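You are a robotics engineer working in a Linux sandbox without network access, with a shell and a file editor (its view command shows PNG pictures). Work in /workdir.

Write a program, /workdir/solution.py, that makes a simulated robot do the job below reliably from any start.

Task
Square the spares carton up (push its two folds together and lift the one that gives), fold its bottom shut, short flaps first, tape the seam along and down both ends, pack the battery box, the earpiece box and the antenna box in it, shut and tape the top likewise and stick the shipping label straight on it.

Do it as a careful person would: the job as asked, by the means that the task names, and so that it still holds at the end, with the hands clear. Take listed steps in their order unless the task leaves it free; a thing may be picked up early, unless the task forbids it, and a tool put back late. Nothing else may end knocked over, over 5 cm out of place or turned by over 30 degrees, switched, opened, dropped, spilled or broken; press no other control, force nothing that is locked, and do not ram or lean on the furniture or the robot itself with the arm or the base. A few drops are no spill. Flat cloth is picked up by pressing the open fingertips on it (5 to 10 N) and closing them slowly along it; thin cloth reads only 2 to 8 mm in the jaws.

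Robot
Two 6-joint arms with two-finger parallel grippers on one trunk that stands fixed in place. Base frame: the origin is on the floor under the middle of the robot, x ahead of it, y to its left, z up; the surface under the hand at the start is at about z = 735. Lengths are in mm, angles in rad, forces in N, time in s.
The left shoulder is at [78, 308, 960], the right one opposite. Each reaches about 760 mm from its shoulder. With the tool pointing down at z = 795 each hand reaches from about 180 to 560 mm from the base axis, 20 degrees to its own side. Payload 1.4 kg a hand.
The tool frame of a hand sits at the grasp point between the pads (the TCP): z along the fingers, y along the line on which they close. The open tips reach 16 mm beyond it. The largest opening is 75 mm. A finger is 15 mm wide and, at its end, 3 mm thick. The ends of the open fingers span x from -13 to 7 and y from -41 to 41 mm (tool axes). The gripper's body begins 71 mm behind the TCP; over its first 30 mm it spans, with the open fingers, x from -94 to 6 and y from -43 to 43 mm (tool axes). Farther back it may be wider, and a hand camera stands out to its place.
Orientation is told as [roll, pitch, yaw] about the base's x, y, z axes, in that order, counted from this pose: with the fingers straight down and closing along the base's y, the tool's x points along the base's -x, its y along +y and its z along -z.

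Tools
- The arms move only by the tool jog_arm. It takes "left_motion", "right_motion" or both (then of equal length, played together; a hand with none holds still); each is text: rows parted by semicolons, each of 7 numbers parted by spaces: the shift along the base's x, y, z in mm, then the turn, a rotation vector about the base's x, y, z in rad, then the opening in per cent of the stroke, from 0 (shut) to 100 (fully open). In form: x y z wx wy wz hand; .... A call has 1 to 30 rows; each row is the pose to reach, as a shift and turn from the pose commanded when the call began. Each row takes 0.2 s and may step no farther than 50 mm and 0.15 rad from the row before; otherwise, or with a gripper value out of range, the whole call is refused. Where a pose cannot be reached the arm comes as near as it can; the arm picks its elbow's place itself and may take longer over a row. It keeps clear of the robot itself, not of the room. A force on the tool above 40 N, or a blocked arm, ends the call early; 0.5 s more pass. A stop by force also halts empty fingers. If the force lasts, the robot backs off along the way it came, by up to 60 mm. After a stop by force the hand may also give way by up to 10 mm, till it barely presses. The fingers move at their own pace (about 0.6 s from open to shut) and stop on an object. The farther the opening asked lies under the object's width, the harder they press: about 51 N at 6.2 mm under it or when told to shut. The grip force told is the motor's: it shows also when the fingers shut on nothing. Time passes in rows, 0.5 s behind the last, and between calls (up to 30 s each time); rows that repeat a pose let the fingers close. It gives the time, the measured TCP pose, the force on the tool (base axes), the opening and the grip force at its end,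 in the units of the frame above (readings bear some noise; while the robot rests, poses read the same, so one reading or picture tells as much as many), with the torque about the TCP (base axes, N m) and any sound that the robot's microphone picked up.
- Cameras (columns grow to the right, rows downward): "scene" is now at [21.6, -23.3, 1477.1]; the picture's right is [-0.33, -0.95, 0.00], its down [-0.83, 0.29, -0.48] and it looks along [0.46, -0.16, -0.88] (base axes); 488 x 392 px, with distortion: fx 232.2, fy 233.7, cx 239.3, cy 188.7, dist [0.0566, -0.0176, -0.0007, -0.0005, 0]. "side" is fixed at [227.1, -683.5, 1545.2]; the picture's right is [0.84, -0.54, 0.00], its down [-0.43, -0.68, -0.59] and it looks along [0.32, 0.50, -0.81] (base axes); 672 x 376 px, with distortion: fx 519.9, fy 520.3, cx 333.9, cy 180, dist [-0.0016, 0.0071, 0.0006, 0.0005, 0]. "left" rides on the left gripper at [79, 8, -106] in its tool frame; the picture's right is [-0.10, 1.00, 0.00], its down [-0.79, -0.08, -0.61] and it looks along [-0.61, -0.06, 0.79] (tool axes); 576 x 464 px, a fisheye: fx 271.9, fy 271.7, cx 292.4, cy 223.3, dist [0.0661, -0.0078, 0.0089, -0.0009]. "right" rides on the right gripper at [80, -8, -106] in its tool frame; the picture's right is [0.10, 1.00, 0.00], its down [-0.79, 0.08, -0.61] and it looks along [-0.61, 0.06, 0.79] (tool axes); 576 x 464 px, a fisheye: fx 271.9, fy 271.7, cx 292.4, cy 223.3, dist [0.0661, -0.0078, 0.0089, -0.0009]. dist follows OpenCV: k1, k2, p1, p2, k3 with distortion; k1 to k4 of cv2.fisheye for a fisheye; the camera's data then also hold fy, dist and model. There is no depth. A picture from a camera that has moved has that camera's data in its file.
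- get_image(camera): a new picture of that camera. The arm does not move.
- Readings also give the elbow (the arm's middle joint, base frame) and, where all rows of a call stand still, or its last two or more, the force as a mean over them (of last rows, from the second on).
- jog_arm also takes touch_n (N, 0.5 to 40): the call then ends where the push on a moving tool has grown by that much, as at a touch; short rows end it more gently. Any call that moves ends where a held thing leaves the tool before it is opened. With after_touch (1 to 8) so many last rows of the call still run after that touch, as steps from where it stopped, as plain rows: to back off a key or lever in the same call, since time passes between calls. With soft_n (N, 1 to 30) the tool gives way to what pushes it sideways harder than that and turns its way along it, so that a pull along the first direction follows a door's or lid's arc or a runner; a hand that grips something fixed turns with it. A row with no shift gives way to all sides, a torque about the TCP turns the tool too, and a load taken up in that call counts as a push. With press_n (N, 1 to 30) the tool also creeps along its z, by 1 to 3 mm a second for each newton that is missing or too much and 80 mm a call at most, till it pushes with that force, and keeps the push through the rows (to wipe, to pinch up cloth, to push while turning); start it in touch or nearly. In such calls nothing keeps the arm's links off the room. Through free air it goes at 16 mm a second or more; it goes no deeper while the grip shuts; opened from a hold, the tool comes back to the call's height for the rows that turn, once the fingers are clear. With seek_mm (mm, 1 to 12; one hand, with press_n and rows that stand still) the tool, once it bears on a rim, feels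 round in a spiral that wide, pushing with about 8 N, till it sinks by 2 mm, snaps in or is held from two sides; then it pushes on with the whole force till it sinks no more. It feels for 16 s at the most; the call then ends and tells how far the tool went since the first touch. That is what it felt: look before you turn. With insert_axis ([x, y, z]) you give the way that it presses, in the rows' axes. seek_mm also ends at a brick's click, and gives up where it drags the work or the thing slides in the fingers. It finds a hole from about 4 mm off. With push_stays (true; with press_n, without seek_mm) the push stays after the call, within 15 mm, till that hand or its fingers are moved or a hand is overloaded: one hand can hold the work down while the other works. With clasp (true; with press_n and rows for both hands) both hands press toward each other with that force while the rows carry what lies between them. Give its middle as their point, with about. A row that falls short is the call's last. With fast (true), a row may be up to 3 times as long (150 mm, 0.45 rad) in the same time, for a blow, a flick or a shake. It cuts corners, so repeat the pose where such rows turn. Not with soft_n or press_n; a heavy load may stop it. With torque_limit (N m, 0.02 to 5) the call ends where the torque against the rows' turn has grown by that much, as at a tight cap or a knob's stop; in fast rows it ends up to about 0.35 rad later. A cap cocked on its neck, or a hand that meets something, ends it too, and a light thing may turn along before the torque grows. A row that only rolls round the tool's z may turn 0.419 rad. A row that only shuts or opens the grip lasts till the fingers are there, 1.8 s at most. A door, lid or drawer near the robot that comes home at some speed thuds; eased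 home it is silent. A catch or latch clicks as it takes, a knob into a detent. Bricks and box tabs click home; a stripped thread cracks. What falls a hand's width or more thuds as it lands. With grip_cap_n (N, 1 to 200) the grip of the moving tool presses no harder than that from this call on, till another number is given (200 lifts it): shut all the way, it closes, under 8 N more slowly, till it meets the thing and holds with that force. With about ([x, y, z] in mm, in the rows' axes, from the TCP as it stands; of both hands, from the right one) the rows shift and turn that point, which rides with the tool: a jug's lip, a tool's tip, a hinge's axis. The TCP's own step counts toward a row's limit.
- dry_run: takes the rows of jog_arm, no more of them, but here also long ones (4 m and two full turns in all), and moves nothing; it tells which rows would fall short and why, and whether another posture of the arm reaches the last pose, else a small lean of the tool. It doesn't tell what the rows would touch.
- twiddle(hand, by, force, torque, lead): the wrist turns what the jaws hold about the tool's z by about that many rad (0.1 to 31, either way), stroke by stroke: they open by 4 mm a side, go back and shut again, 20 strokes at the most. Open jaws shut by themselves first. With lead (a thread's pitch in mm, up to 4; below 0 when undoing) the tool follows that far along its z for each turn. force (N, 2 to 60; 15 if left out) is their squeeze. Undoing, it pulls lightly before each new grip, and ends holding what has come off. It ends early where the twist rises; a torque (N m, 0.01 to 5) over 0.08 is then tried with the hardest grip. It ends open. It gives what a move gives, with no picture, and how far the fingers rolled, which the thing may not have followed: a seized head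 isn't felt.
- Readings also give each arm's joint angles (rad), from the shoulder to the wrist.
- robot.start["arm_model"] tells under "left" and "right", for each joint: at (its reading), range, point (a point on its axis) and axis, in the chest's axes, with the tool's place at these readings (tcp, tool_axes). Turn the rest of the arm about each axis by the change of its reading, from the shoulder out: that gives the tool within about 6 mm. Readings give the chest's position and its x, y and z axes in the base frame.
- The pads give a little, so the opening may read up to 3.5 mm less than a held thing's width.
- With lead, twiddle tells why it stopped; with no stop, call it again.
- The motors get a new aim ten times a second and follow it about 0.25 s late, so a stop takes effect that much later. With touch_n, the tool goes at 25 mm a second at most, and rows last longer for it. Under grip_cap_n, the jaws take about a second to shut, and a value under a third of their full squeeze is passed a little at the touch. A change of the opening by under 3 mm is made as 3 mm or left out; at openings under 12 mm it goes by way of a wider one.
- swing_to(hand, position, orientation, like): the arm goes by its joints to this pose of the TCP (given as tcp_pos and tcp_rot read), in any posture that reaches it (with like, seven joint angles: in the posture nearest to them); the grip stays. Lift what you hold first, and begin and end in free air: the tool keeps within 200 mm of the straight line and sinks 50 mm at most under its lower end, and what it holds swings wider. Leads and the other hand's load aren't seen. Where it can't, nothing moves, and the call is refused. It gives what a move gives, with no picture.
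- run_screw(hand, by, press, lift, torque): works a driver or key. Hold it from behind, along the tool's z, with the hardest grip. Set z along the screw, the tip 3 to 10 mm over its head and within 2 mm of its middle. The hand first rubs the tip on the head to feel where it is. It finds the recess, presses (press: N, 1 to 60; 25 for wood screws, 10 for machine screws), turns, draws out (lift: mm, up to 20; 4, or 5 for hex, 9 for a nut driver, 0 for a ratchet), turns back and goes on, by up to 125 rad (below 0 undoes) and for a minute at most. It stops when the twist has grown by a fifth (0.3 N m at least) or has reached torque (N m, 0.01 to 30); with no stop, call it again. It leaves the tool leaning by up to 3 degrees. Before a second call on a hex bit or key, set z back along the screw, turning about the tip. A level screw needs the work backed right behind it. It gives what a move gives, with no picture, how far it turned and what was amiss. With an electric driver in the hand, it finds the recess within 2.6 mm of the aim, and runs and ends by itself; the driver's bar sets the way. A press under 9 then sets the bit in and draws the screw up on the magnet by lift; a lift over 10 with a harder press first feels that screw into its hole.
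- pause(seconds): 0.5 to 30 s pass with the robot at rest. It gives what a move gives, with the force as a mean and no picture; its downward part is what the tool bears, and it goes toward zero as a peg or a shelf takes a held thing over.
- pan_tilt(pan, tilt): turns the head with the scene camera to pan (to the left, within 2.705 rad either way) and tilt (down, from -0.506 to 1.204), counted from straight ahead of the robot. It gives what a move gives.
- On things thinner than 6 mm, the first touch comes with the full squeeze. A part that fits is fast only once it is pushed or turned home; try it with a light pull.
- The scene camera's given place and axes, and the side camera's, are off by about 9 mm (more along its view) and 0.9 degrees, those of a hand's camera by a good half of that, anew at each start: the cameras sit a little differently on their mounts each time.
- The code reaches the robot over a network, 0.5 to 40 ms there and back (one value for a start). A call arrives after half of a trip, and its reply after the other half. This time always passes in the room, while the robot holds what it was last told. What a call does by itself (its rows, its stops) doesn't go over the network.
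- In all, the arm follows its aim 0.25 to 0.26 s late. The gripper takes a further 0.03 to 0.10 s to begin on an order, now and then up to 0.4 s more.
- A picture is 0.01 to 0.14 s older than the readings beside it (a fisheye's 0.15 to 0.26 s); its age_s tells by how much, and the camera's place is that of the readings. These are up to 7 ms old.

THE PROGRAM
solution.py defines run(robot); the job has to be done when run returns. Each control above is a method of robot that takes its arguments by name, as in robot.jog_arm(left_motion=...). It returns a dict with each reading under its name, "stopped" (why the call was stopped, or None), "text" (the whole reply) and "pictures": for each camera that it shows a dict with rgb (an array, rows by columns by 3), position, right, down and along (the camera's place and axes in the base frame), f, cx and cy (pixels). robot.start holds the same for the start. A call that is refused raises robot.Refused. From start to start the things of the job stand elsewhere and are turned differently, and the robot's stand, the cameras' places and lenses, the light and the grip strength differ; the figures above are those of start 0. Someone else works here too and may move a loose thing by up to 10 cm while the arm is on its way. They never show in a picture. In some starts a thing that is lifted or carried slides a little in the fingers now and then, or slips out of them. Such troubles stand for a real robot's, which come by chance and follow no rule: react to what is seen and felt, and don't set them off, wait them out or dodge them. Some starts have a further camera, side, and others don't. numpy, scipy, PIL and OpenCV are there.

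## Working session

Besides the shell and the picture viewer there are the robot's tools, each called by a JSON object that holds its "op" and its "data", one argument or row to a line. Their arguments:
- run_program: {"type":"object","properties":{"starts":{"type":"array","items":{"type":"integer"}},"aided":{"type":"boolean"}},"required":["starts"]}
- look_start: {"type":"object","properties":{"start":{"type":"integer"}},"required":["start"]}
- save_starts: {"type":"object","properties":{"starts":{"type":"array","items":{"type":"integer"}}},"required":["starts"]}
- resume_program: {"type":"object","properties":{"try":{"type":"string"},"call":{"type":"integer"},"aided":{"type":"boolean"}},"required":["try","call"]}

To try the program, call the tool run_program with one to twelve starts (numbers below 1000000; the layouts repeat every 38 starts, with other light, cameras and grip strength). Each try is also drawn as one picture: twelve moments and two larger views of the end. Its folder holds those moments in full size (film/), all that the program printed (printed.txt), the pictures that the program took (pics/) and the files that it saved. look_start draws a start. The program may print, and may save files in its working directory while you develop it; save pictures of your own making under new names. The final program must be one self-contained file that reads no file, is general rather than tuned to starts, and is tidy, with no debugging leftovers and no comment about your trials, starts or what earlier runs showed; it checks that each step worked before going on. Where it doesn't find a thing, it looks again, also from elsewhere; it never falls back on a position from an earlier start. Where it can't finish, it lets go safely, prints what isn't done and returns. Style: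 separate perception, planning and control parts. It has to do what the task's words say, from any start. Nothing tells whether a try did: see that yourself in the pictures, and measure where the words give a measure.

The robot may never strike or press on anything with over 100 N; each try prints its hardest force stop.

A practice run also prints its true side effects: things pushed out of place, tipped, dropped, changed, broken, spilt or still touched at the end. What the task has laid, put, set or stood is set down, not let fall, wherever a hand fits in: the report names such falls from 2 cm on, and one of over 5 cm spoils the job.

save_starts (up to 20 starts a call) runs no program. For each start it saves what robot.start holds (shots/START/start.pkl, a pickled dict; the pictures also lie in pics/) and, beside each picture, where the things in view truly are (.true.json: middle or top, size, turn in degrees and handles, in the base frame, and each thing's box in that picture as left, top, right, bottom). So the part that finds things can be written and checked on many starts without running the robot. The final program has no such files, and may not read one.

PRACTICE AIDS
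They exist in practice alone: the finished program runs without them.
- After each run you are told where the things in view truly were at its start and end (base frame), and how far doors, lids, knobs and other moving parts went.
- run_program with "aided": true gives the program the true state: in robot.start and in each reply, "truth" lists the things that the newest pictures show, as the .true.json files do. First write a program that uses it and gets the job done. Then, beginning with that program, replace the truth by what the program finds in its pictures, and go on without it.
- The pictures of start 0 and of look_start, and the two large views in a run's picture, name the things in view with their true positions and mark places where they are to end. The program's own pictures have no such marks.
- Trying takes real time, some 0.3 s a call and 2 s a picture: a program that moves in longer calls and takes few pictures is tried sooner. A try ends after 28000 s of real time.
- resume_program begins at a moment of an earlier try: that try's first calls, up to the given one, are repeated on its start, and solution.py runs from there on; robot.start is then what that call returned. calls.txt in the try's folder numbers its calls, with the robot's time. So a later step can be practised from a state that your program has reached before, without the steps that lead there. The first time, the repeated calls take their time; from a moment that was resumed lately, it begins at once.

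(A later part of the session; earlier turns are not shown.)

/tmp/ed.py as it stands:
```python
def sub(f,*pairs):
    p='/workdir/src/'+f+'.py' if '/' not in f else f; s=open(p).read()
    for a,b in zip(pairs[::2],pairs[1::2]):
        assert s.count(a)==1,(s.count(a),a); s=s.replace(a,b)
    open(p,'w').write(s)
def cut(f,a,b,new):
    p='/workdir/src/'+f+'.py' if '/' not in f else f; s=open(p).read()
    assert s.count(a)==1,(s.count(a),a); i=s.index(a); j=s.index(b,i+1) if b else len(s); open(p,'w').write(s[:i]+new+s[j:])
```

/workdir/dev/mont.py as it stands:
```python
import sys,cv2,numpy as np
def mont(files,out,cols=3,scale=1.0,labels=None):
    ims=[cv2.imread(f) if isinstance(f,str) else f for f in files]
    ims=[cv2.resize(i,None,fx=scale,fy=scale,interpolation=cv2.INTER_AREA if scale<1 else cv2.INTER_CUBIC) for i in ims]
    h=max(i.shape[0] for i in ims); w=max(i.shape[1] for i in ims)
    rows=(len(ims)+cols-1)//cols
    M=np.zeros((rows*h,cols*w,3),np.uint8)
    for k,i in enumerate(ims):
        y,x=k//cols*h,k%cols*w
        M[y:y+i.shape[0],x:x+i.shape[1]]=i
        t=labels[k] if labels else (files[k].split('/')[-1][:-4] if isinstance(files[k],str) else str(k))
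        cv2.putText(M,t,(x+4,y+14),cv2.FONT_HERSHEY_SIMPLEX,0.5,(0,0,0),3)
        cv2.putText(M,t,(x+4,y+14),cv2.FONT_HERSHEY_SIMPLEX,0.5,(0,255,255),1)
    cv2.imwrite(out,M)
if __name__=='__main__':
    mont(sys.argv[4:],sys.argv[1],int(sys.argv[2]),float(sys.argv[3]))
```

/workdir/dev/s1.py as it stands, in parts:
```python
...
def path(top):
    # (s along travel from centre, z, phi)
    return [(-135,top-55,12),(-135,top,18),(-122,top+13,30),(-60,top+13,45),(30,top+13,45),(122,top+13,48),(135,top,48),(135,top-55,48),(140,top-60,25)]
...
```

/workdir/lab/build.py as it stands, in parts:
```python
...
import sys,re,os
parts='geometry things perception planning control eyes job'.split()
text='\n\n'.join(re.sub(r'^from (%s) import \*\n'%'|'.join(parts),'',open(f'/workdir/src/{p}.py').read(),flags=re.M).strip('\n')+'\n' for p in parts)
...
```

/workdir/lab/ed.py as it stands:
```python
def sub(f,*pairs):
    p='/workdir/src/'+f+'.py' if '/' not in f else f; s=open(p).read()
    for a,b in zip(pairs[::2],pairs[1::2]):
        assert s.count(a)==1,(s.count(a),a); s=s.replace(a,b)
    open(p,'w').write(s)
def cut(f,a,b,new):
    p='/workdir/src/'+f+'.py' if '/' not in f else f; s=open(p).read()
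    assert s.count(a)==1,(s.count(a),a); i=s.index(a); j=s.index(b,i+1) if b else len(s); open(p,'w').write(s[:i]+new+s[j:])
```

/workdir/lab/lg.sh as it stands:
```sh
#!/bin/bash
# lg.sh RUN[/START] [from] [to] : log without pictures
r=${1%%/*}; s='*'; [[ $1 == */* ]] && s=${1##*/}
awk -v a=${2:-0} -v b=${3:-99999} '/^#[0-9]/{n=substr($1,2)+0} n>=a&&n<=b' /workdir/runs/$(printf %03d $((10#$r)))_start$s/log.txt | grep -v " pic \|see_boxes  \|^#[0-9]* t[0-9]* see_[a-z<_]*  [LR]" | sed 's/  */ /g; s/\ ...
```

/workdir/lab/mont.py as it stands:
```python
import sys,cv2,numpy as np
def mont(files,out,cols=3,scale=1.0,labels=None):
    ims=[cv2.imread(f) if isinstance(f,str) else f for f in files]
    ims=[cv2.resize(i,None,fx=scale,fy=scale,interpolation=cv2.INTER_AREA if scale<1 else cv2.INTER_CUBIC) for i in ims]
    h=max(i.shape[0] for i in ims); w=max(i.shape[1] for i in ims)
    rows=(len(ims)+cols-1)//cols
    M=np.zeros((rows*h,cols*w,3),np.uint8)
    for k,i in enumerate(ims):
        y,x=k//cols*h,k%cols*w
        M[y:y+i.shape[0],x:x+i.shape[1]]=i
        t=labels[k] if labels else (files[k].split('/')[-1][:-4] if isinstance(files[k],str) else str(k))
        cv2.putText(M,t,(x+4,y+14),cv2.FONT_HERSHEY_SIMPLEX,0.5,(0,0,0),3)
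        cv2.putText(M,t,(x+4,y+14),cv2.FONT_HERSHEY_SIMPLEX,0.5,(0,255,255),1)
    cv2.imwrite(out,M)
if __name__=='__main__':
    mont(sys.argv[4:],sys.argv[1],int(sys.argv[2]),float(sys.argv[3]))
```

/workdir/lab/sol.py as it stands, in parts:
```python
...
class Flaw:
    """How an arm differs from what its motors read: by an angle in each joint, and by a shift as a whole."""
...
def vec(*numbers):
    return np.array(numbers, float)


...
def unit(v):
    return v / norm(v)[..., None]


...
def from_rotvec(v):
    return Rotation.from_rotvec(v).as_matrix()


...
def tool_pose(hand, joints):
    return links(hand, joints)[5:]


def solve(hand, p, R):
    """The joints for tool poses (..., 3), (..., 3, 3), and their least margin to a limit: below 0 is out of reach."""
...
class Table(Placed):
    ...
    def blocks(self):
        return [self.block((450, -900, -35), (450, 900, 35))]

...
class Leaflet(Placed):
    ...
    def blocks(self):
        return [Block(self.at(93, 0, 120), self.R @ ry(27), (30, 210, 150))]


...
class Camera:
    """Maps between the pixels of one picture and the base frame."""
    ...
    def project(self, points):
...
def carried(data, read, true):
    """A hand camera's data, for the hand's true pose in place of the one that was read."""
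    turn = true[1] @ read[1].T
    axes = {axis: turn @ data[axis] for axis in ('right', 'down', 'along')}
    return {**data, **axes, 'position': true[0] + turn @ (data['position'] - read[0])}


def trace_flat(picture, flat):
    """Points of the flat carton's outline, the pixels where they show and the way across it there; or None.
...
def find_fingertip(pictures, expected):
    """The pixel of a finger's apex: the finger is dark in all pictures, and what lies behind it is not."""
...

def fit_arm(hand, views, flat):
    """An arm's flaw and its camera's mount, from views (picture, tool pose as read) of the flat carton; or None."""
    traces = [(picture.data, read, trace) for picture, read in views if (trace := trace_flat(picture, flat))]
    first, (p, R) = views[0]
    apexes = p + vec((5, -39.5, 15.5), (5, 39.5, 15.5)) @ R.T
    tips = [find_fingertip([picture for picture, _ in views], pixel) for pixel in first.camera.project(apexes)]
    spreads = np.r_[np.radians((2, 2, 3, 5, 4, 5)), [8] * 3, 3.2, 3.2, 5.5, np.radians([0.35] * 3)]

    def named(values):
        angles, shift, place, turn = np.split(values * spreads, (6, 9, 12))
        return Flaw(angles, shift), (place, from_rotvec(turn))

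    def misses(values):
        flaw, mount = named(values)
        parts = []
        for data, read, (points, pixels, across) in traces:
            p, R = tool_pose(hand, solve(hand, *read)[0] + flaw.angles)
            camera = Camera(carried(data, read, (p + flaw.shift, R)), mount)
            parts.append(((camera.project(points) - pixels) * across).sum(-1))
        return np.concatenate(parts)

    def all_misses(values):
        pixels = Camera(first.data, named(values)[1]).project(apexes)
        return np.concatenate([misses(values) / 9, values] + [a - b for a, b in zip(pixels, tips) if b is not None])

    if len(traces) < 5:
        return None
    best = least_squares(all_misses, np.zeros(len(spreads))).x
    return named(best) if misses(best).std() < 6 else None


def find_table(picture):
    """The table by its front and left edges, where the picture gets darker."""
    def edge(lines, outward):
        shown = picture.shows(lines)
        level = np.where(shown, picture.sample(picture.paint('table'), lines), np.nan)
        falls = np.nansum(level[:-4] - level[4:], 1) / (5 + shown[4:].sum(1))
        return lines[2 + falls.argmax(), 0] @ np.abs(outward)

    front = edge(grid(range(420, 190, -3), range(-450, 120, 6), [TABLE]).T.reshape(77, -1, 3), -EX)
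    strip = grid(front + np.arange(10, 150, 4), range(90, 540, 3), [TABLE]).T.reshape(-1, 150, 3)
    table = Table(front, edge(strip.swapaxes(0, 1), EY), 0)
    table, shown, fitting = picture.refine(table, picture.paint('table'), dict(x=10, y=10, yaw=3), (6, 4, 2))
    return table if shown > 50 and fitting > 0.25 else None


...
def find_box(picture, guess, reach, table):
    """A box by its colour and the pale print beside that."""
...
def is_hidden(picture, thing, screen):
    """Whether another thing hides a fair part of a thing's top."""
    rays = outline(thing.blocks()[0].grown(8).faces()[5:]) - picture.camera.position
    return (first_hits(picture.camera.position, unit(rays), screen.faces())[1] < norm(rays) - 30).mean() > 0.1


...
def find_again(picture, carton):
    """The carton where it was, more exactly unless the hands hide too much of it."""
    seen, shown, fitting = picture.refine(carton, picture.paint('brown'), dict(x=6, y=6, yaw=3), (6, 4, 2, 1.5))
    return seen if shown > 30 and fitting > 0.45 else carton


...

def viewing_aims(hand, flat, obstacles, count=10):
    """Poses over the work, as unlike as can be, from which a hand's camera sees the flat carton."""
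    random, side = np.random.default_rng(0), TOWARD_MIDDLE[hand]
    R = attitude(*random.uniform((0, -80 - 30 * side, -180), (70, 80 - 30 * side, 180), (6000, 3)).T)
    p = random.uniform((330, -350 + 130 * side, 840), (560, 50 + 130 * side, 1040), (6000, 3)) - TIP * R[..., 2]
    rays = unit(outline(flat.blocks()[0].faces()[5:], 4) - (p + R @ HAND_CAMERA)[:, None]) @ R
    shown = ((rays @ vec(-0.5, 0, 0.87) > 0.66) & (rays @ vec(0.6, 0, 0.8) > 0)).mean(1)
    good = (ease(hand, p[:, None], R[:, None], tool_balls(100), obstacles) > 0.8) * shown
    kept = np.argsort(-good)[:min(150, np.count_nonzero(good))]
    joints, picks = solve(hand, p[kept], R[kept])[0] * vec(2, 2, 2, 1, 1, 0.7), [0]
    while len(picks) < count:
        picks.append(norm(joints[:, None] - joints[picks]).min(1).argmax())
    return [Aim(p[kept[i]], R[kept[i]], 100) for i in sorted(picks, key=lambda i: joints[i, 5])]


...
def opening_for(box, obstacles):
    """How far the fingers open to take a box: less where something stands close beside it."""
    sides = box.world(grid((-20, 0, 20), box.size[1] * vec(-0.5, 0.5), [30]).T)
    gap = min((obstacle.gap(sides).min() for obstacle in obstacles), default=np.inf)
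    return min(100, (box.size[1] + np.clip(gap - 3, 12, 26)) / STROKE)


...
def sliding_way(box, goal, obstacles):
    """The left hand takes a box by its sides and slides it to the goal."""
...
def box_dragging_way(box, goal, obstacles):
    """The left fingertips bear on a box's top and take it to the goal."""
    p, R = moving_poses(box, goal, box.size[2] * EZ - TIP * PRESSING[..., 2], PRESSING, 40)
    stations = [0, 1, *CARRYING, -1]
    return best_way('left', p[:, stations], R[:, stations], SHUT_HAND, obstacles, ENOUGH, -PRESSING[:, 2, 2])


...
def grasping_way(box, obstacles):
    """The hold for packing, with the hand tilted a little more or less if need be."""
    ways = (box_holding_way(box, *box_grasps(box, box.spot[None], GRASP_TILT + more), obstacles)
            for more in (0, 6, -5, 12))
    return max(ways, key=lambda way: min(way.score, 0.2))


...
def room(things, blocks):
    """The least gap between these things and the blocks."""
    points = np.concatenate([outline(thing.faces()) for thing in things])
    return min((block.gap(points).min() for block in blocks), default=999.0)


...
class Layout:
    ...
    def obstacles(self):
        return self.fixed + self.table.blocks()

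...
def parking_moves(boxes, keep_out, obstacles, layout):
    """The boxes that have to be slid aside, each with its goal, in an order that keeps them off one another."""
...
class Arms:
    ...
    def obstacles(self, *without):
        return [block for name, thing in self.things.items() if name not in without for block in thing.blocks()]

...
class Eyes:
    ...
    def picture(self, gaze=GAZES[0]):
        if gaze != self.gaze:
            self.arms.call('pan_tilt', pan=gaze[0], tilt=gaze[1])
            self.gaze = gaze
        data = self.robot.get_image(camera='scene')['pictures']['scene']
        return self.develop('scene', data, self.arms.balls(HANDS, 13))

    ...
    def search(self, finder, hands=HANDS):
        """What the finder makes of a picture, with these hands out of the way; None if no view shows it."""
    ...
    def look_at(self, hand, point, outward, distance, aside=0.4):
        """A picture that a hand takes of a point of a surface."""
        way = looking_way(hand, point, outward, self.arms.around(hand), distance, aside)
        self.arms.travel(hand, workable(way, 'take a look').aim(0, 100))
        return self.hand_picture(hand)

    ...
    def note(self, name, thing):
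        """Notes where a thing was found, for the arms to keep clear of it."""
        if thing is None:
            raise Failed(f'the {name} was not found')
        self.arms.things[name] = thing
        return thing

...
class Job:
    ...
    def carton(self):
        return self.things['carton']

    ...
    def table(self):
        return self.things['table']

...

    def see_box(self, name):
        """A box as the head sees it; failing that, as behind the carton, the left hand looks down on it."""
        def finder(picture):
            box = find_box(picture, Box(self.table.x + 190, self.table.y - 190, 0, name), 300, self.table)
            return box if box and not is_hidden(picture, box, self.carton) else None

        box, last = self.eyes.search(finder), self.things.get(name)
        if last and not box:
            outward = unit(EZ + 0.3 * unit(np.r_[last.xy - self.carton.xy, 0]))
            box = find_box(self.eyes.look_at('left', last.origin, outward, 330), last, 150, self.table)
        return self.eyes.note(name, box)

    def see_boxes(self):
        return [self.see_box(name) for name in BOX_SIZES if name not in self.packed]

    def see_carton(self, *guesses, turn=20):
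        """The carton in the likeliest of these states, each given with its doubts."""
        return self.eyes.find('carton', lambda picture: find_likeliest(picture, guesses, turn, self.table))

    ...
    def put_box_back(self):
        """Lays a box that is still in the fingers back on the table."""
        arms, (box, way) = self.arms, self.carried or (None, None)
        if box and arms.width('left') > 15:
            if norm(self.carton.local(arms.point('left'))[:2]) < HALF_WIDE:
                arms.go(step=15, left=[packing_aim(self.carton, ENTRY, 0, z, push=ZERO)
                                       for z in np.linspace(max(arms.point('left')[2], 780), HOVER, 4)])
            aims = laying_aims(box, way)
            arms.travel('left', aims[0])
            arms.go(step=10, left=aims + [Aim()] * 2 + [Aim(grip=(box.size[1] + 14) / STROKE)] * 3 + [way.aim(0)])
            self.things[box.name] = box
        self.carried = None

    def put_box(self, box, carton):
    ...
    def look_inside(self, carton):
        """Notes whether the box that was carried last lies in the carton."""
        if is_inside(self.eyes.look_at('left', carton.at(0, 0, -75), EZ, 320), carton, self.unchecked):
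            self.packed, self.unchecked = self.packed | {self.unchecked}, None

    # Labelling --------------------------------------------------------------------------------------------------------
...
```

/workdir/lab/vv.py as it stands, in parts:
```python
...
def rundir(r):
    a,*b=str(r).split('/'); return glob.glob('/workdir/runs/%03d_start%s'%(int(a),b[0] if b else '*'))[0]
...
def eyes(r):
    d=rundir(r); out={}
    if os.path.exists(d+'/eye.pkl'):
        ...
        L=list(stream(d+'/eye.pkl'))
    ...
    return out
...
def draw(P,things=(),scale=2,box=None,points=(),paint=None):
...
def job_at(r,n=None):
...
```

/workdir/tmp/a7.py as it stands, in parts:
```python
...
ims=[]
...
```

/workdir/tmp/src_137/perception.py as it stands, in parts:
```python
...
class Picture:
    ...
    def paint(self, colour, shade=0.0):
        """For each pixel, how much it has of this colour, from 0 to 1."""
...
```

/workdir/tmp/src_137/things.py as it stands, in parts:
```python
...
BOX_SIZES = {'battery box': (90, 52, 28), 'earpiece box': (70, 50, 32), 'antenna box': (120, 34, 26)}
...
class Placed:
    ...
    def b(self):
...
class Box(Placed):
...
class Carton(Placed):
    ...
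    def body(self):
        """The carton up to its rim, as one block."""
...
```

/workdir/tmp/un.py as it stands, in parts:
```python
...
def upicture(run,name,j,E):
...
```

```bash
cd /workdir && export OMP_NUM_THREADS=1 PYTHONPATH=$PYTHONPATH:lab:tmp && python3 - <<'E'
from ed import *
cut('perception','def fit_arm','def find_table','''def fit_arm(hand, views, flat):
    """An arm's flaw and its camera's mount, from views (picture, tool pose as read) of the flat carton; or None.

    In each view, the play of the joints accounts for a part of the misses.
    """
    traces = [(picture.data, read, *trace) for picture, read in views if (trace := trace_flat(picture, flat))]
    first, (p, R) = views[0]
    apexes = p + vec((5, -39.5, 15.5), (5, 39.5, 15.5)) @ R.T
    tips = [find_fingertip([picture for picture, _ in views], pixel) for pixel in first.camera.project(apexes)]
    spreads = np.r_[np.radians([0.7] * 3 + [2] * 3), 9, 5, 3, 3.2, 3.2, 6, np.radians([0.35] * 3)]
    start, plays, noise = 0 * spreads, np.radians(0.35) * np.eye(6), 3.5

    def named(values):
        angles, shift, place, turn = np.split(values * spreads, (6, 9, 12))
        return Flaw(angles, shift), (place, from_rotvec(turn))

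    def misses(values, data, read, points, pixels, across, play=0.0):
        flaw, mount = named(values)
        p, R = tool_pose(hand, solve(hand, *read)[0] + flaw.angles + play)
        camera = Camera(carried(data, read, (p + flaw.shift, R)), mount)
        return ((camera.project(points) - pixels) * across).sum(-1) / noise

    def all_misses(values):
        pixels = Camera(first.data, named(values)[1]).project(apexes)
        parts = [values] + [a - b for a, b in zip(pixels, tips) if b is not None]
        for trace, slope in zip(traces, slopes):
            miss = misses(values, *trace)
            play = np.linalg.solve(slope @ slope.T + np.eye(6), slope @ miss)
            parts += [miss - play @ slope, play]
        return np.concatenate(parts)

    if len(traces) < 5:
        return None
    slopes = [np.array([misses(start, *trace, play) for play in plays]) - misses(start, *trace) for trace in traces]
    best = least_squares(all_misses, start).x
    return named(best) if np.concatenate([misses(best, *trace) for trace in traces]).std() < 2.2 else None


''')
sub('planning','def viewing_aims(hand, flat, obstacles, count=10)','def viewing_aims(hand, flat, obstacles, count=12)')
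E
python3 lab/build.py; python3 tmp/a7.py | head -5; ls runs/137_start5034/pics | grep png | awk -F_ '$1>400' | grep -v scene | tr '\n' ' '; echo;  ls runs/137_start5029/pics | grep png | grep -v scene | tr '\n' ' '; W=130 lab/lg.sh 138/5034 385 545 | grep "SEE\|==\|tow\|pinch" | cut -c1-130 | head -50
```

```text
3096 lines; 0 long
unused globals: []
dev [558.4 235.1 753.3]
[ 0.2 -0.2  0.4  0.9 -2.1  2.8] [-0.4 -9.8 -2.4] [-5.1 -1.2  1. ] [ 0.3 -0.   0.2]
[544.6 234.7 761.6]
[ 0.  -0.9  1.   1.4 -2.3  2.4] [ 4.6 -9.2  1.1] [-5.2 -2.1  2.7] [-0.   0.1  0.2]
[546.2 235.3 766.6]
435_left.png 453_left.png 455_left.png 471_left.png 489_left.png 507_left.png 509_left.png 540_left.png 558_left.png 560_left.png 574_left.png 595_left.png 616_left.png 637_left.png 658_left.png 679_left.png 700_left.png 721_left.png 742_left.png 763_left.png 784_left.png 805_left.png 826_left.png 847_left.png 868_left.png 889_left.png 910_left.png 
000_left.png 000_right.png 000_side.png 017_left.png 019_left.png 022_left.png 024_left.png 027_left.png 029_left.png 031_left.png 034_left.png 036_left.png 038_left.png 045_right.png 047_right.png 050_right.png 052_right.png 055_right.png 057_right.png 060_right.png 062_right.png 064_right.png 067_right.png 078_right.png 095_left.png 109_left.png 121_left.png 134_left.png 282_right.png 340_right.png 393_left.png 408_left.png == 7 pack the boxes @385 t699 cpu48 real695
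 SEE carton 449 -57 -54.1 U sk-0.9 LRFB 0 1 1 1 | true 445 -56 -55.0 U sk0.5 LRFB 1 ? ? 1
 SEE battery box 623 127 163.1 | true 621 128 -17.0
 SEE earpiece box 604 52 152.9 | true 599 54 -27.0
 SEE antenna box 539 134 89.6 | true 523 134 89.0
== 7 pack the boxes @438 t776 cpu52 real763
 SEE carton 438 -49 -53.0 U sk-1.2 LRFB 1 1 1 1 | true 435 -49 -53.0 U sk0.5 LRFB 1 ? ? 1
 SEE earpiece box 603 47 153.0 | true 599 54 -27.0
 SEE antenna box 536 134 89.4 | true 523 134 89.0
== 7 pack the boxes @507 t878 cpu58 real857
 SEE carton 434 -45 -52.7 U sk-1.3 LRFB 1 1 1 2 | true 431 -44 -53.0 U sk0.5 LRFB 0 ? ? 1
 SEE antenna box 536 134 89.2 | true 523 134 89.0
== 7 pack the boxes @543 t940 cpu61 real912
== END @543 t940 cpu61 real914
```

```bash
cd /workdir && export OMP_NUM_THREADS=1 PYTHONPATH=$PYTHONPATH:lab:tmp && ls runs/137_start5034/pics | grep png | awk -F_ '$1>68&&$1<200' | grep -v scene | tr '\n' ' '; cd runs/137_start5034/pics && python3 ../../../lab/mont.py /workdir/tmp/m.png 4 0.7 435_left.png 453_left.png 455_left.png 489_left.png 507_left.png 540_left.png 558_left.png 560_left.png 574_left.png 595_left.png 616_left.png 578_scene.png
```

```text
079_right.png 090_right.png 107_left.png 119_left.png 132_left.png 145_left.png 157_left.png 169_left.png [ WARN:0@0.085] global loadsave.cpp:275 findDecoder imread_('578_scene.png'): can't open/read file: check file path/integrity
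Traceback (most recent call last):
  File "/workdir/runs/137_start5034/pics/../../../lab/mont.py", line 16, in <module>
    mont(sys.argv[4:],sys.argv[1],int(sys.argv[2]),float(sys.argv[3]))
    ~~~~^^^^^^^^^^^^^^^^^^^^^^^^^^^^^^^^^^^^^^^^^^^^^^^^^^^^^^^^^^^^^^
  File "/workdir/runs/137_start5034/pics/../../../lab/mont.py", line 4, in mont
    ims=[cv2.resize(i,None,fx=scale,fy=scale,interpolation=cv2.INTER_AREA if scale<1 else cv2.INTER_CUBIC) for i in ims]
         ~~~~~~~~~~^^^^^^^^^^^^^^^^^^^^^^^^^^^^^^^^^^^^^^^^^^^^^^^^^^^^^^^^^^^^^^^^^^^^^^^^^^^^^^^^^^^^^^^
cv2.error: OpenCV(4.12.0) /io/opencv/modules/imgproc/src/resize.cpp:4208: error: (-215:Assertion failed) !ssize.empty() in function 'resize'
```

```bash
cd /workdir && export OMP_NUM_THREADS=1 PYTHONPATH=$PYTHONPATH:lab:tmp && cd runs/137_start5034/pics && python3 ../../../lab/mont.py /workdir/tmp/m.png 4 0.7 435_left.png 455_left.png 507_left.png 540_left.png 558_left.png 560_left.png 574_left.png 595_left.png; ls | grep png | awk -F_ '$1>535&&$1<600' | tr '\n' ' '
```

```text
540_left.png 543_scene.png 544_scene.png 546_scene.png 548_scene.png 552_scene.png 554_scene.png 556_scene.png 558_left.png 560_left.png 572_scene.png 574_left.png 576_scene.png 577_scene.png 579_scene.png 581_scene.png 585_scene.png 587_scene.png 589_scene.png 593_scene.png 595_left.png 597_scene.png 598_scene.png 
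```

View /workdir/tmp/m.png

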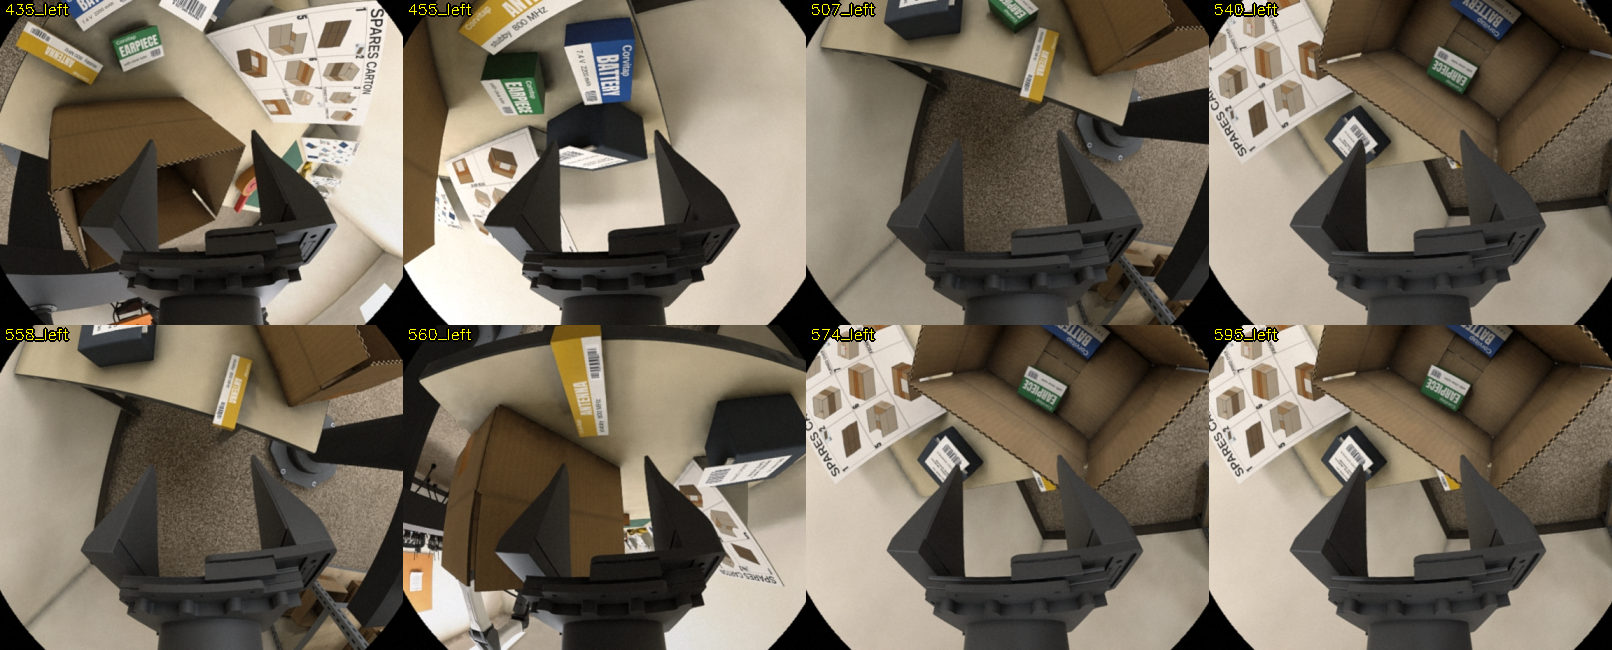

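```bash
cd /workdir && export OMP_NUM_THREADS=1 PYTHONPATH=$PYTHONPATH:lab:tmp && cat > tmp/a11.py <<'E'
from un import *
j=job_at('138/5029',362); E=eyes('138/5029')
fs=[os.path.basename(f)[:-4] for f in sorted(glob.glob(rundir('137/5029')+'/pics/*scene.png'))]
last=None
for f in fs:
    n=int(f[:3])
    if n in(92,106,118,131,146,390,420) or f==fs[-1]:
        P,_=upicture('137/5029',f,j,E)
        bs=[find_box(P,Box(j.table.x+190,j.table.y-190,0,nm),300,j.table) for nm in BOX_SIZES]; print(f,[b and b.spot for b in bs])
c=find_again(P,j.carton); print(c.spot,j.things['feeder'],j.table)
j.things.update({b.name:b for b in bs[1:]}); j.things['carton']=c
box=bs[1]; obs=j.arms.obstacles(box.name)
for w in ((),('carton',),('feeder',),('antenna box',)):
    o=j.arms.obstacles(box.name,*w); print(w,'grasp',grasping_way(box,o).score,'opening',opening_for(box,o))
moves=parking_moves(bs[1:],[c.body()],j.arms.obstacles('table',*BOX_SIZES),j.layout); print(moves)
for w in ((),('carton',),('feeder',),('antenna box',)):
    o=j.arms.obstacles(box.name,*w); print(w,sliding_way(*moves[0],o).score,box_dragging_way(*moves[0],o).score,sliding_way(box,box,o).score)
cv2.imwrite('tmp/m.png',draw(P,[c,*bs,j.things['feeder'],moves[0][1]],5,(box.origin,70)))
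E
python3 tmp/a11.py; W=130 lab/lg.sh 138/5029 70 420 | grep "SEE.*box" | uniq | cut -c1-130 | head -24; grep -n "BOX_SIDES" src/things.py
```

```text
092_scene [array([403.6,  66.1, 145.5]), array([522. ,   9.1,  17.7]), array([646.7, 102.7,  -3.7])]
106_scene [array([372.1, 136.4, 144.3]), array([521.8,   9. ,  17.5]), array([646.7, 102.4,  -3.9])]
118_scene [array([372.1, 136.4, 144.2]), array([521.9,   9.1,  17.8]), array([639.4, 129.2, 169.9])]
131_scene [array([371.9, 136.5, 144.4]), array([580.7,  60.2, 169.3]), array([640. , 129.4, 170.6])]
390_scene [array([372.5, 136.1, 145. ]), array([640.1,  18.1, 281.2]), array([627.2, 132.6,  -7.4])]
420_scene [None, array([643.7,  39.1, 154.3]), array([629. , 136.8,  -1.4])]
514_scene [None, array([639.3,  17.4, 283.8]), array([626.9, 137.5,  -1.3])]
[425.9 -99.4 -61.5] Feeder(x=651.0875826930389, y=-8.693883081650647, yaw=-14.53468564338519) Table(x=301.8744094607192, y=217.7633841715587, yaw=-0.08482712590231192)
() grasp -0.700325699618881 opening 82.66666666666667
('carton',) grasp -0.700325699618881 opening 82.66666666666667
('feeder',) grasp -0.4047177218155155 opening 100
('antenna box',) grasp -0.700325699618881 opening 82.66666666666667
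[(Box(x=639.3490047447901, y=17.444543516470915, yaw=283.7814271292167, name='earpiece box', floor=735.0), Box(x=np.float64(354.34900474479014), y=np.float64(167.4445435164709), yaw=np.float64(223.7814271292167), name='earpiece box', floor=735.0))]
() -0.05836462495390719 -0.0073408926511561385 -0.2803412661887393
('carton',) -0.05836462495390719 -0.0073408926511561385 -0.2803412661887393
('feeder',) -0.0568384798119681 0.45 0.34975047433977924
('antenna box',) -0.05836462495390719 -0.0073408926511561385 -0.2744111947852391
 SEE battery box 403 66 145.5 | true 403 66 146.0
 SEE earpiece box 522 9 17.3 | true 523 9 -160.0
 SEE antenna box 647 102 -3.2 | true 650 102 -4.0
 SEE battery box 373 122 143.9 | true 373 121 145.0
 SEE earpiece box 522 9 17.4 | true 523 9 -160.0
 SEE antenna box 647 103 -3.1 | true 650 102 -4.0
 SEE battery box 373 122 143.9 | true 373 121 145.0
 SEE earpiece box 522 9 17.3 | true 523 9 -160.0
 SEE antenna box 641 134 172.5 | true 642 126 -18.0
 SEE battery box 373 122 143.9 | true 373 121 145.0
 SEE earpiece box 508 119 195.9 | true 509 120 -162.0
 SEE antenna box 641 134 172.3 | true 642 126 -18.0
 SEE battery box 373 122 143.8 | true 373 121 145.0
 SEE earpiece box 509 120 16.8 | true 509 120 -162.0
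 SEE antenna box 640 134 172.8 | true 642 126 -18.0
 SEE battery box 373 122 143.8 | true 373 121 145.0
 SEE earpiece box 509 120 16.8 | true 509 120 -162.0
 SEE antenna box 640 134 172.4 | true 642 126 -18.0
 SEE battery box 373 121 144.2 | true 373 121 145.0
 SEE earpiece box 506 118 190.1 | true 509 120 -162.0
 SEE antenna box 640 132 170.4 | true 642 126 -18.0
 SEE earpiece box 509 120 16.4 | true 509 120 -162.0
 SEE antenna box 640 132 170.3 | true 642 126 -18.0
 SEE antenna box 640 132 170.6 | true 642 126 -18.0
13:BOX_SIDES = {'battery box': -1, 'earpiece box': 1, 'antenna box': 0}            # where they go, across the carton
```

View /workdir/tmp/m.png

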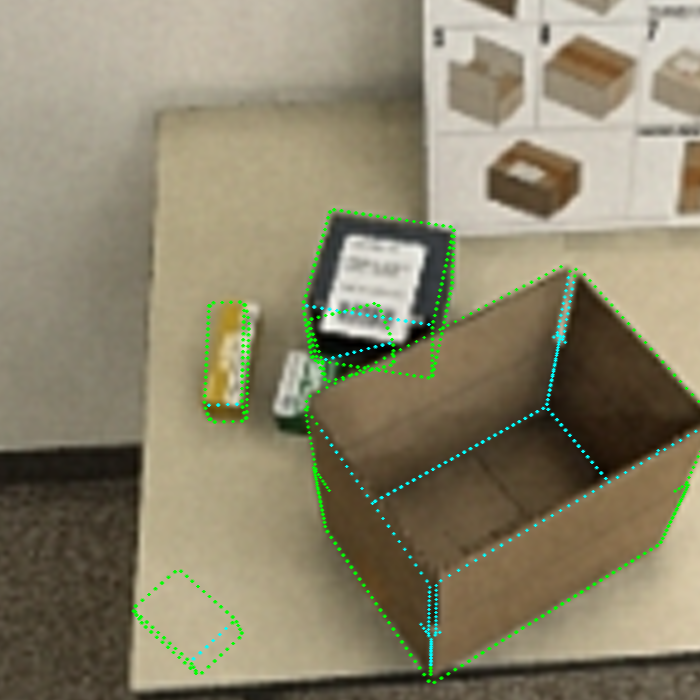

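```bash
cd /workdir && export OMP_NUM_THREADS=1 PYTHONPATH=$PYTHONPATH:lab:tmp && sed -n 6,24p src/perception.py; sed -n 76,149p src/perception.py; cat > tmp/a12.py <<'E'
from un import *
j=job_at('138/5029',362); E=eyes('138/5029')
P,_=upicture('137/5029','514_scene',j,E); o=vec(600,60,750)
cv2.imwrite('tmp/m.png',np.hstack([draw(P,[],6,(o,35))]+[draw(P,[],6,(o,35),paint=P.paint(k)) for k in('earpiece box','pale')]))
E
python3 tmp/a12.py
```

```text
def first_hits(start, rays, faces):
    """For each ray, the number of the first face that it meets (-1 for none) and how far away that is."""
    normals = unit(np.cross(faces[:, 1] - faces[:, 0], faces[:, 3] - faces[:, 0]))
    slope = rays @ normals.T
    ranges = ((faces[:, 0] - start) * normals).sum(-1) / np.where(np.abs(slope) < 1e-9, 1e-9, slope)
    inward = np.cross(normals[:, None], np.roll(faces, -1, 1) - faces)
    margins = np.einsum('rk,fek->rfe', rays, inward) * ranges[..., None] + ((start - faces) * inward).sum(-1)
    ranges = np.where((margins >= 0).all(-1) & (ranges > 0), ranges, np.inf)
    return np.where(np.isfinite(ranges.min(1)), ranges.argmin(1), -1), ranges.min(1)


def marked(faces, marks):
    """The points on faces' edges that marks stand for: each a face, a corner and a share of the way to the next."""
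    face, corner, share = marks
    return faces[face, corner] * (1 - share) + faces[face, (corner + 1) % 4] * share


        bright = seen[seen[:, 2] >= np.percentile(seen[:, 2], 92) - 0.15]
        return np.median(bright[bright[:, 1] >= np.percentile(bright[:, 1], 35)], 0).astype(np.float32)

    def paint(self, colour, shade=0.0):
        """For each pixel, how much it has of this colour, from 0 to 1."""
        red, yellow, light, brown = self.red, self.yellow, self.light + shade, self.brown
        return {
            'brown': lambda: ramp(brown - 0.8 * np.clip(light, -0.3, 0.2), 0.45, 0.95) * ramp(red, 0, 0.05),
            'tape': lambda: ramp(brown, 1.9, 2.6) * ramp(red, 0.15, 0.22),
            'white': lambda: ramp(-brown, 0.3, 0.7) * ramp(light, -0.5, -0.25),
            'dark': lambda: ramp(-light, 0.6, 1.0),
            'table': lambda: ramp(light, -0.5, -0.25),
            'platform': lambda: ramp(-yellow, 0.1, 0.25) * ramp(-light, 0.3, 0.6),
            'gun': lambda: ramp(red, 0.19, 0.27),
            'battery box': lambda: ramp(-yellow, 0.35, 0.55) * ramp(-red, 0.2, 0.35) * ramp(light, -1.6, -1.2),
            'earpiece box': lambda: ramp(-red, 0.17, 0.3) * ramp(yellow, -0.2, -0.05),
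            'antenna box': lambda: (ramp(yellow, 0.25, 0.45) * ramp(yellow - 2.5 * red, 0.05, 0.2)
                                    * ramp(red, -0.1, -0.03)),
            'pale': lambda: ramp(-yellow, 0.04, 0.11) * ramp(light, -0.7, -0.4),
        }[colour]().astype(np.float32)

    def at(self, image, pixels):
        flat = pixels.reshape(-1, 2).astype(np.float32)
        rows = np.resize(flat, (len(flat) // 1000 + 1, 1000, 2))
        values = cv2.remap(image, rows, None, cv2.INTER_LINEAR, borderMode=cv2.BORDER_REPLICATE)
        return values.reshape(-1, *image.shape[2:])[:len(flat)].reshape(pixels.shape[:-1] + image.shape[2:])

    def sample(self, image, points):
        return self.at(image, self.camera.project(points))

    def spans(self, points, lengths):
        """The pixels that lengths cover at these points."""
        seen = (points - self.camera.position) @ self.camera.R
        return lengths * self.camera.focus[0] / np.maximum(norm(seen) if self.camera.fisheye else seen[..., 2], lengths)

    def spread(self, paint, thing, width):
        """The paint, smeared over a width at a thing's place."""
        return cv2.dilate(paint, np.ones((1 + int(self.spans(thing.origin, width)),) * 2))

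    def shows(self, points):
        """Which points lie in the picture with no arm before them."""
        def unhindered(rays):
            to_balls = self.arms.middles - self.camera.position
            nearest = unit(rays) @ to_balls.T
            along = np.clip(nearest, 0, norm(rays)[:, None])
            return ((to_balls ** 2).sum(-1) - 2 * along * nearest + along ** 2 > self.arms.radii ** 2).all(-1)

        pixels = self.camera.project(points)
        framed = ((pixels > 2) & (pixels < vec(*self.rgb.shape[1::-1]) - 3)).all(-1)
        clear = piecemeal(unhindered, points.reshape(-1, 3) - self.camera.position, 10000)
        return framed & clear.reshape(framed.shape)

    def locate(self, thing, evidence, reach, yaws, table=None, cell=4.0):
        """The place within reach, and on the table, where the thing covers the most evidence; also that a cell."""
        z = thing.faces()[..., 2].mean()
        shadows = [self.camera.onto(replace(thing, yaw=yaw).faces(), z)[..., :2] for yaw in yaws]
        low, high = np.min(shadows, (0, 1, 2)) - cell, np.max(shadows, (0, 1, 2)) + cell
        steps, size = int(reach / cell), np.ceil((high - low) / cell).astype(int)
        xs, ys = (low[i] + cell * np.arange(-steps, size[i] + steps) for i in (0, 1))
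        cells = np.stack(np.broadcast_arrays(xs[None], ys[:, None], z), -1)
        plan = (self.sample(evidence, cells) * self.shows(cells)).astype(np.float32)
        shifts = cell * np.dstack(np.meshgrid(*[np.arange(-steps, steps + 1)] * 2, [0]))
        allowed = True if table is None else table.inside(thing.origin + shifts) > 0
        best = -np.inf, thing, 0.0
        for yaw, shadow in zip(yaws, shadows):
            mask = np.zeros(size[::-1], np.uint8)
            for face in shadow:
                cv2.fillConvexPoly(mask, np.round((face - low) / cell * 8).astype(np.int32), 1, shift=3)
            scores = np.where(allowed, cv2.matchTemplate(plan, mask.astype(np.float32), cv2.TM_CCORR), -1e9)
            row, column = np.unravel_index(scores.argmax(), scores.shape)
            if scores.max() > best[0]:
                x, y = vec(thing.x, thing.y) + shifts[row, column, :2]
                best = scores.max(), replace(thing, x=x, y=y, yaw=yaw), scores.max() / mask.sum()
        return best[1:]
```

View /workdir/tmp/m.png

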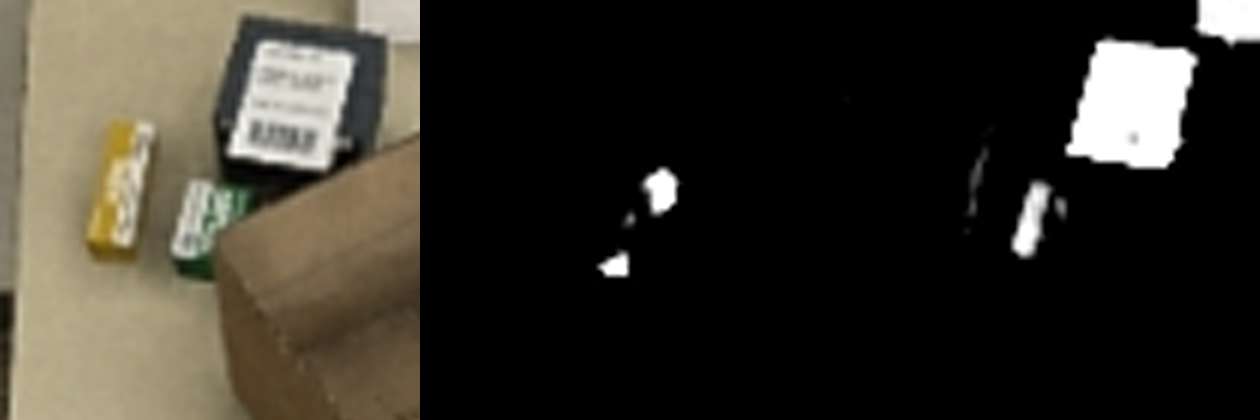

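```bash
cd /workdir && export OMP_NUM_THREADS=1 PYTHONPATH=$PYTHONPATH:lab:tmp && sed -n 16,75p src/things.py; sed -n 276,300p src/job.py; sed -n 356,402p src/job.py; W=150 lab/lg.sh 138/5030 77 90
```

```text
def sheet(corner, one_way, other_way):
    return np.array([corner, corner + one_way, corner + one_way + other_way, corner + other_way])


def at_spots(spots, points):
    """Where points of a thing (k, 3) lie when it stands at each of these spots (..., 3: x, y, yaw)."""
    return spots[..., None, :] * vec(1, 1, 0) + TABLE * EZ + points @ rz(-spots[..., 2])


@dataclass(frozen=True)
class Placed:
    """A thing's place on the table. Its own axes are a (along it), b (across it) and z."""
    x: float
    y: float
    yaw: float

    @property
    def xy(self):
        return vec(self.x, self.y)

    @property
    def spot(self):
        return vec(self.x, self.y, self.yaw)

    @property
    def R(self):
        return rz(self.yaw)

    @property
    def a(self):
        return self.R[:, 0]

    @property
    def b(self):
        return self.R[:, 1]

    @property
    def origin(self):
        return vec(self.x, self.y, TABLE)

    def at(self, along, across=0.0, up=0.0):
        return self.world(vec(along, across, up))

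    def world(self, points):
        return self.origin + points @ self.R.T

    def local(self, points):
        return (points - self.origin) @ self.R

    def put(self, spot):
        return replace(self, x=spot.x, y=spot.y, yaw=spot.yaw)

    def shifted(self, shift):
        return replace(self, x=self.x + shift[0], y=self.y + shift[1])

    def toward(self, spot, share):
        x, y = self.xy + (spot.xy - self.xy) * share
        return replace(self, x=x, y=y, yaw=self.yaw + wrapped(spot.yaw - self.yaw) * share)


    def square_up(self):
        tube = self.see_lying()
        if tube.angle > 87:
            return True
        if tube.angle < 10:
            if self.park_box(self.layout.keep_out(tube)):
                return False
            if not self.layout.suits(tube):
                stop = self.layout.next_stop(tube)
                self.drag(flat_dragging_ways(tube, stop, self.arms.obstacles('carton')), 'carton', 5)
                self.things['carton'] = tube.put(stop)
                return False
        line, score = squaring_line(tube, self.arms.obstacles('carton'))
        if score < -0.15:
            raise Failed('the hands have no room to square the carton up')
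        try:
            self.raise_wall(line)
        except Stopped:
            self.effort *= 0.85
            raise
        self.overfold(line)

    def raise_wall(self, tube):
        """Pushes the two folds together and lifts the one that gives."""
        arms.go(right=Aim(arms.aims['right'].p + 30 * tube.a + 50 * EZ))

    def stand_up(self):
        """Pinches the upper bottom flap, and stands the carton on its top flaps."""
        arms, spot = self.arms, self.layout.standing
        if isinstance(self.carton, Carton):
            fallen = self.layout.flat.toward(spot, 0.5), {'angle': (80, 90, 100)}
            return isinstance(self.see_carton((self.carton, {}), fallen, turn=30), Carton)
        if not self.square_up():
            return False
        tube, obstacles = self.carton, self.arms.around('left', 'carton')
        spot = choose(around(spot, (-20, 0, 20), range(-60, 31, 30), (-15, 0, 10)), lambda carton: (
            room([carton], arms.obstacles('carton', 'table')) / 20, tipping_way(tube, carton, obstacles).score + 0.3))
        way = tipping_way(tube, spot, obstacles)
        if way.score <= 0:
            return self.drag({'right': tube_nudging_way(tube, self.arms.around('right', 'carton'))}, 'carton', 0)
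        arms.travel('left', way.aim(0, 70))
        arms.go(step=15, cap=200, left=[way.aim(1)] + [Aim(grip=25)] * 3)
        self.things['carton'] = spot
        arms.go(left=[Aim(*between((way.p[1], way.R[1]), (way.p[2], way.R[2]), share), grip)
                      for share, grip in ((0.25, 18), (0.5, 12), (0.75, 6), (1, 0), (1, 0), (1, 0))])
        self.check_pinch()
        arms.go(step=12, turn=0.05, left=[way.aim(i, push=row[4] * EZ) for i, row in enumerate(TIPPING[1:], 3)])
        arms.go(step=15, left=[Aim(grip=grip, push=ZERO) for grip in (8, 16, 24, 32, 40)] + [way.aim(-1)])

    # Folding flaps ----------------------------------------------------------------------------------------------------

    def fold_shut(self):
        carton = self.see_standing()
        taping_spot = self.layout.taping[carton.rim]
        standing = [side for side in SHORT_FLAPS if not self.lies_flat(side)]
        if standing and carton.back < 30:
            way = short_folding_way(carton, standing[0], self.arms.around('right', 'carton'))
            spot = carton if way.score > 0.2 else self.layout.folding(carton, self.arms.obstacles('carton', 'table'))
            leaning = max(LONG_FLAPS, key=partial(getattr, carton))
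            if getattr(carton, standing[0]) < 45 and (self.jammed or getattr(carton, leaning) > 3.5):
                self.splay(leaning)
            elif way.score > 0 and carton.near(spot, 15, 4):
                self.fold_short_flap(standing[0], way)
            else:
                self.tow(spot)
        elif carton.back < 30 and not carton.near(taping_spot, 20, 5):
            self.tow(taping_spot)
        else:
            return self.fold_long_flaps()

    def lies_flat(self, side):
 SEE gun 428 -574 43.2 | true 425 -583 42.0
== 2 square the carton up @77 t88 cpu8 real86
 SEE carton 450 -92 -89.9 <0.5 | true 450 -95 -90.0 <2.0
 SEE battery box 362 78 152.8 | true 361 78 -26.0
 SEE earpiece box 302 180 46.3 | true 301 179 46.0
 SEE antenna box 402 252 97.3 | true 401 253 -83.0
 MEM 235 180 grip_box 82
#82 t94 grip_box L[300 174 824] F[-4 2 0] w75.0 
#84 t96 grip_box L[294 178 772] F[0 0 2] w75.0 
#85 t102 grip_box L[293 179 771] F[0 0 0] 
!! Trouble: the earpiece box is not between the fingers.
#86 t103 let_go L[293 179 771] F[0 0 0] 
#87 t104 free L[293 178 826] F[0 1 -2] 
#88 t106 free L[294 178 900] F[0 1 -2] 
#89 t107 free L[330 378 1007] F[-2 -1 -3] 
== 2 square the carton up @89 t107 cpu12 real103
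 SEE carton 450 -93 -89.9 <0.4 | true 450 -95 -90.0 <2.0
```

```bash
cd /workdir && export OMP_NUM_THREADS=1 PYTHONPATH=$PYTHONPATH:lab:tmp && W=150 lab/lg.sh 138/5030 89 100 | tail -n +4 | head -12; python3 - <<'E'
from ed import *
cut('job','    def see_box(self, name):','    def see_boxes','''    def see_box(self, name):
        """A box as the head sees it; failing that, the left hand looks down where it was, and behind the carton."""
        def finder(picture):
            box = find_box(picture, Box(self.table.x + 190, self.table.y - 190, 0, name), 300, self.table)
            if box and not any(is_hidden(picture, place, self.carton) for place in [box] + last):
                return box if room([box], self.things['feeder'].blocks()) > -12 else None

        last = [self.things[name]] if name in self.things else []
        behind = [Box(*self.carton.at(*place)[:2], 0, name) for place in ((-190, 0), (-120, 150), (60, 150))]
        box = self.eyes.search(finder)
        for guess in last + behind:
            with suppress(NoRoom):
                outward = unit(EZ + 0.3 * unit(np.r_[guess.xy - self.carton.xy, 0]))
                box = box or find_box(self.eyes.look_at('left', guess.origin, outward, 330), guess, 150, self.table)
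        self.things.pop(name, None)
        return self.eyes.note(name, box)

''')
sub('job','''            self.things[box.name] = box
        self.carried = None
''','''        if box:
            self.things[box.name], self.carried = box, None
''','''            self.packed, self.unchecked = self.packed | {self.unchecked}, None
''','''            self.things.pop(self.unchecked, None)
            self.packed, self.unchecked = self.packed | {self.unchecked}, None
''')
E
grep -n "no room\|no free way\|cannot reach" src/*.py
```

```text
 SEE battery box 362 78 152.8 | true 361 78 -26.0
 SEE earpiece box 334 230 45.1 | true 332 230 45.0
 SEE antenna box 401 252 97.1 | true 401 253 -83.0
 MEM 232 180 grip_box 94
#94 t113 grip_box L[360 75 818] F[-3 2 0] w75.0 
#96 t115 grip_box L[359 73 768] F[0 0 0] w75.0 
#97 t119 grip_box L[358 75 765] F[0 0 0] w51.8 
#98 t121 slide_box L[343 119 765] F[3 -2 0] w51.8 
#99 t123 slide_box L[343 120 817] F[-1 0 -2] w65.8 
== 2 square the carton up @99 t123 cpu15 real120
 MEM 180 180 see_carton 101
src/control.py:82:            raise Failed(f'the {hand} hand cannot reach {aim.p.round()}')
src/control.py:171:            raise Failed(f'the {hand} arm has no free way to {goal.p.round()}')
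src/job.py:185:        """By its sides or, where the fingers have no room there, by its top."""
src/job.py:296:            raise Failed('the hands have no room to square the carton up')
src/planning.py:49:        raise Failed(f'the {way.hand} arm has no room to {what}')
```

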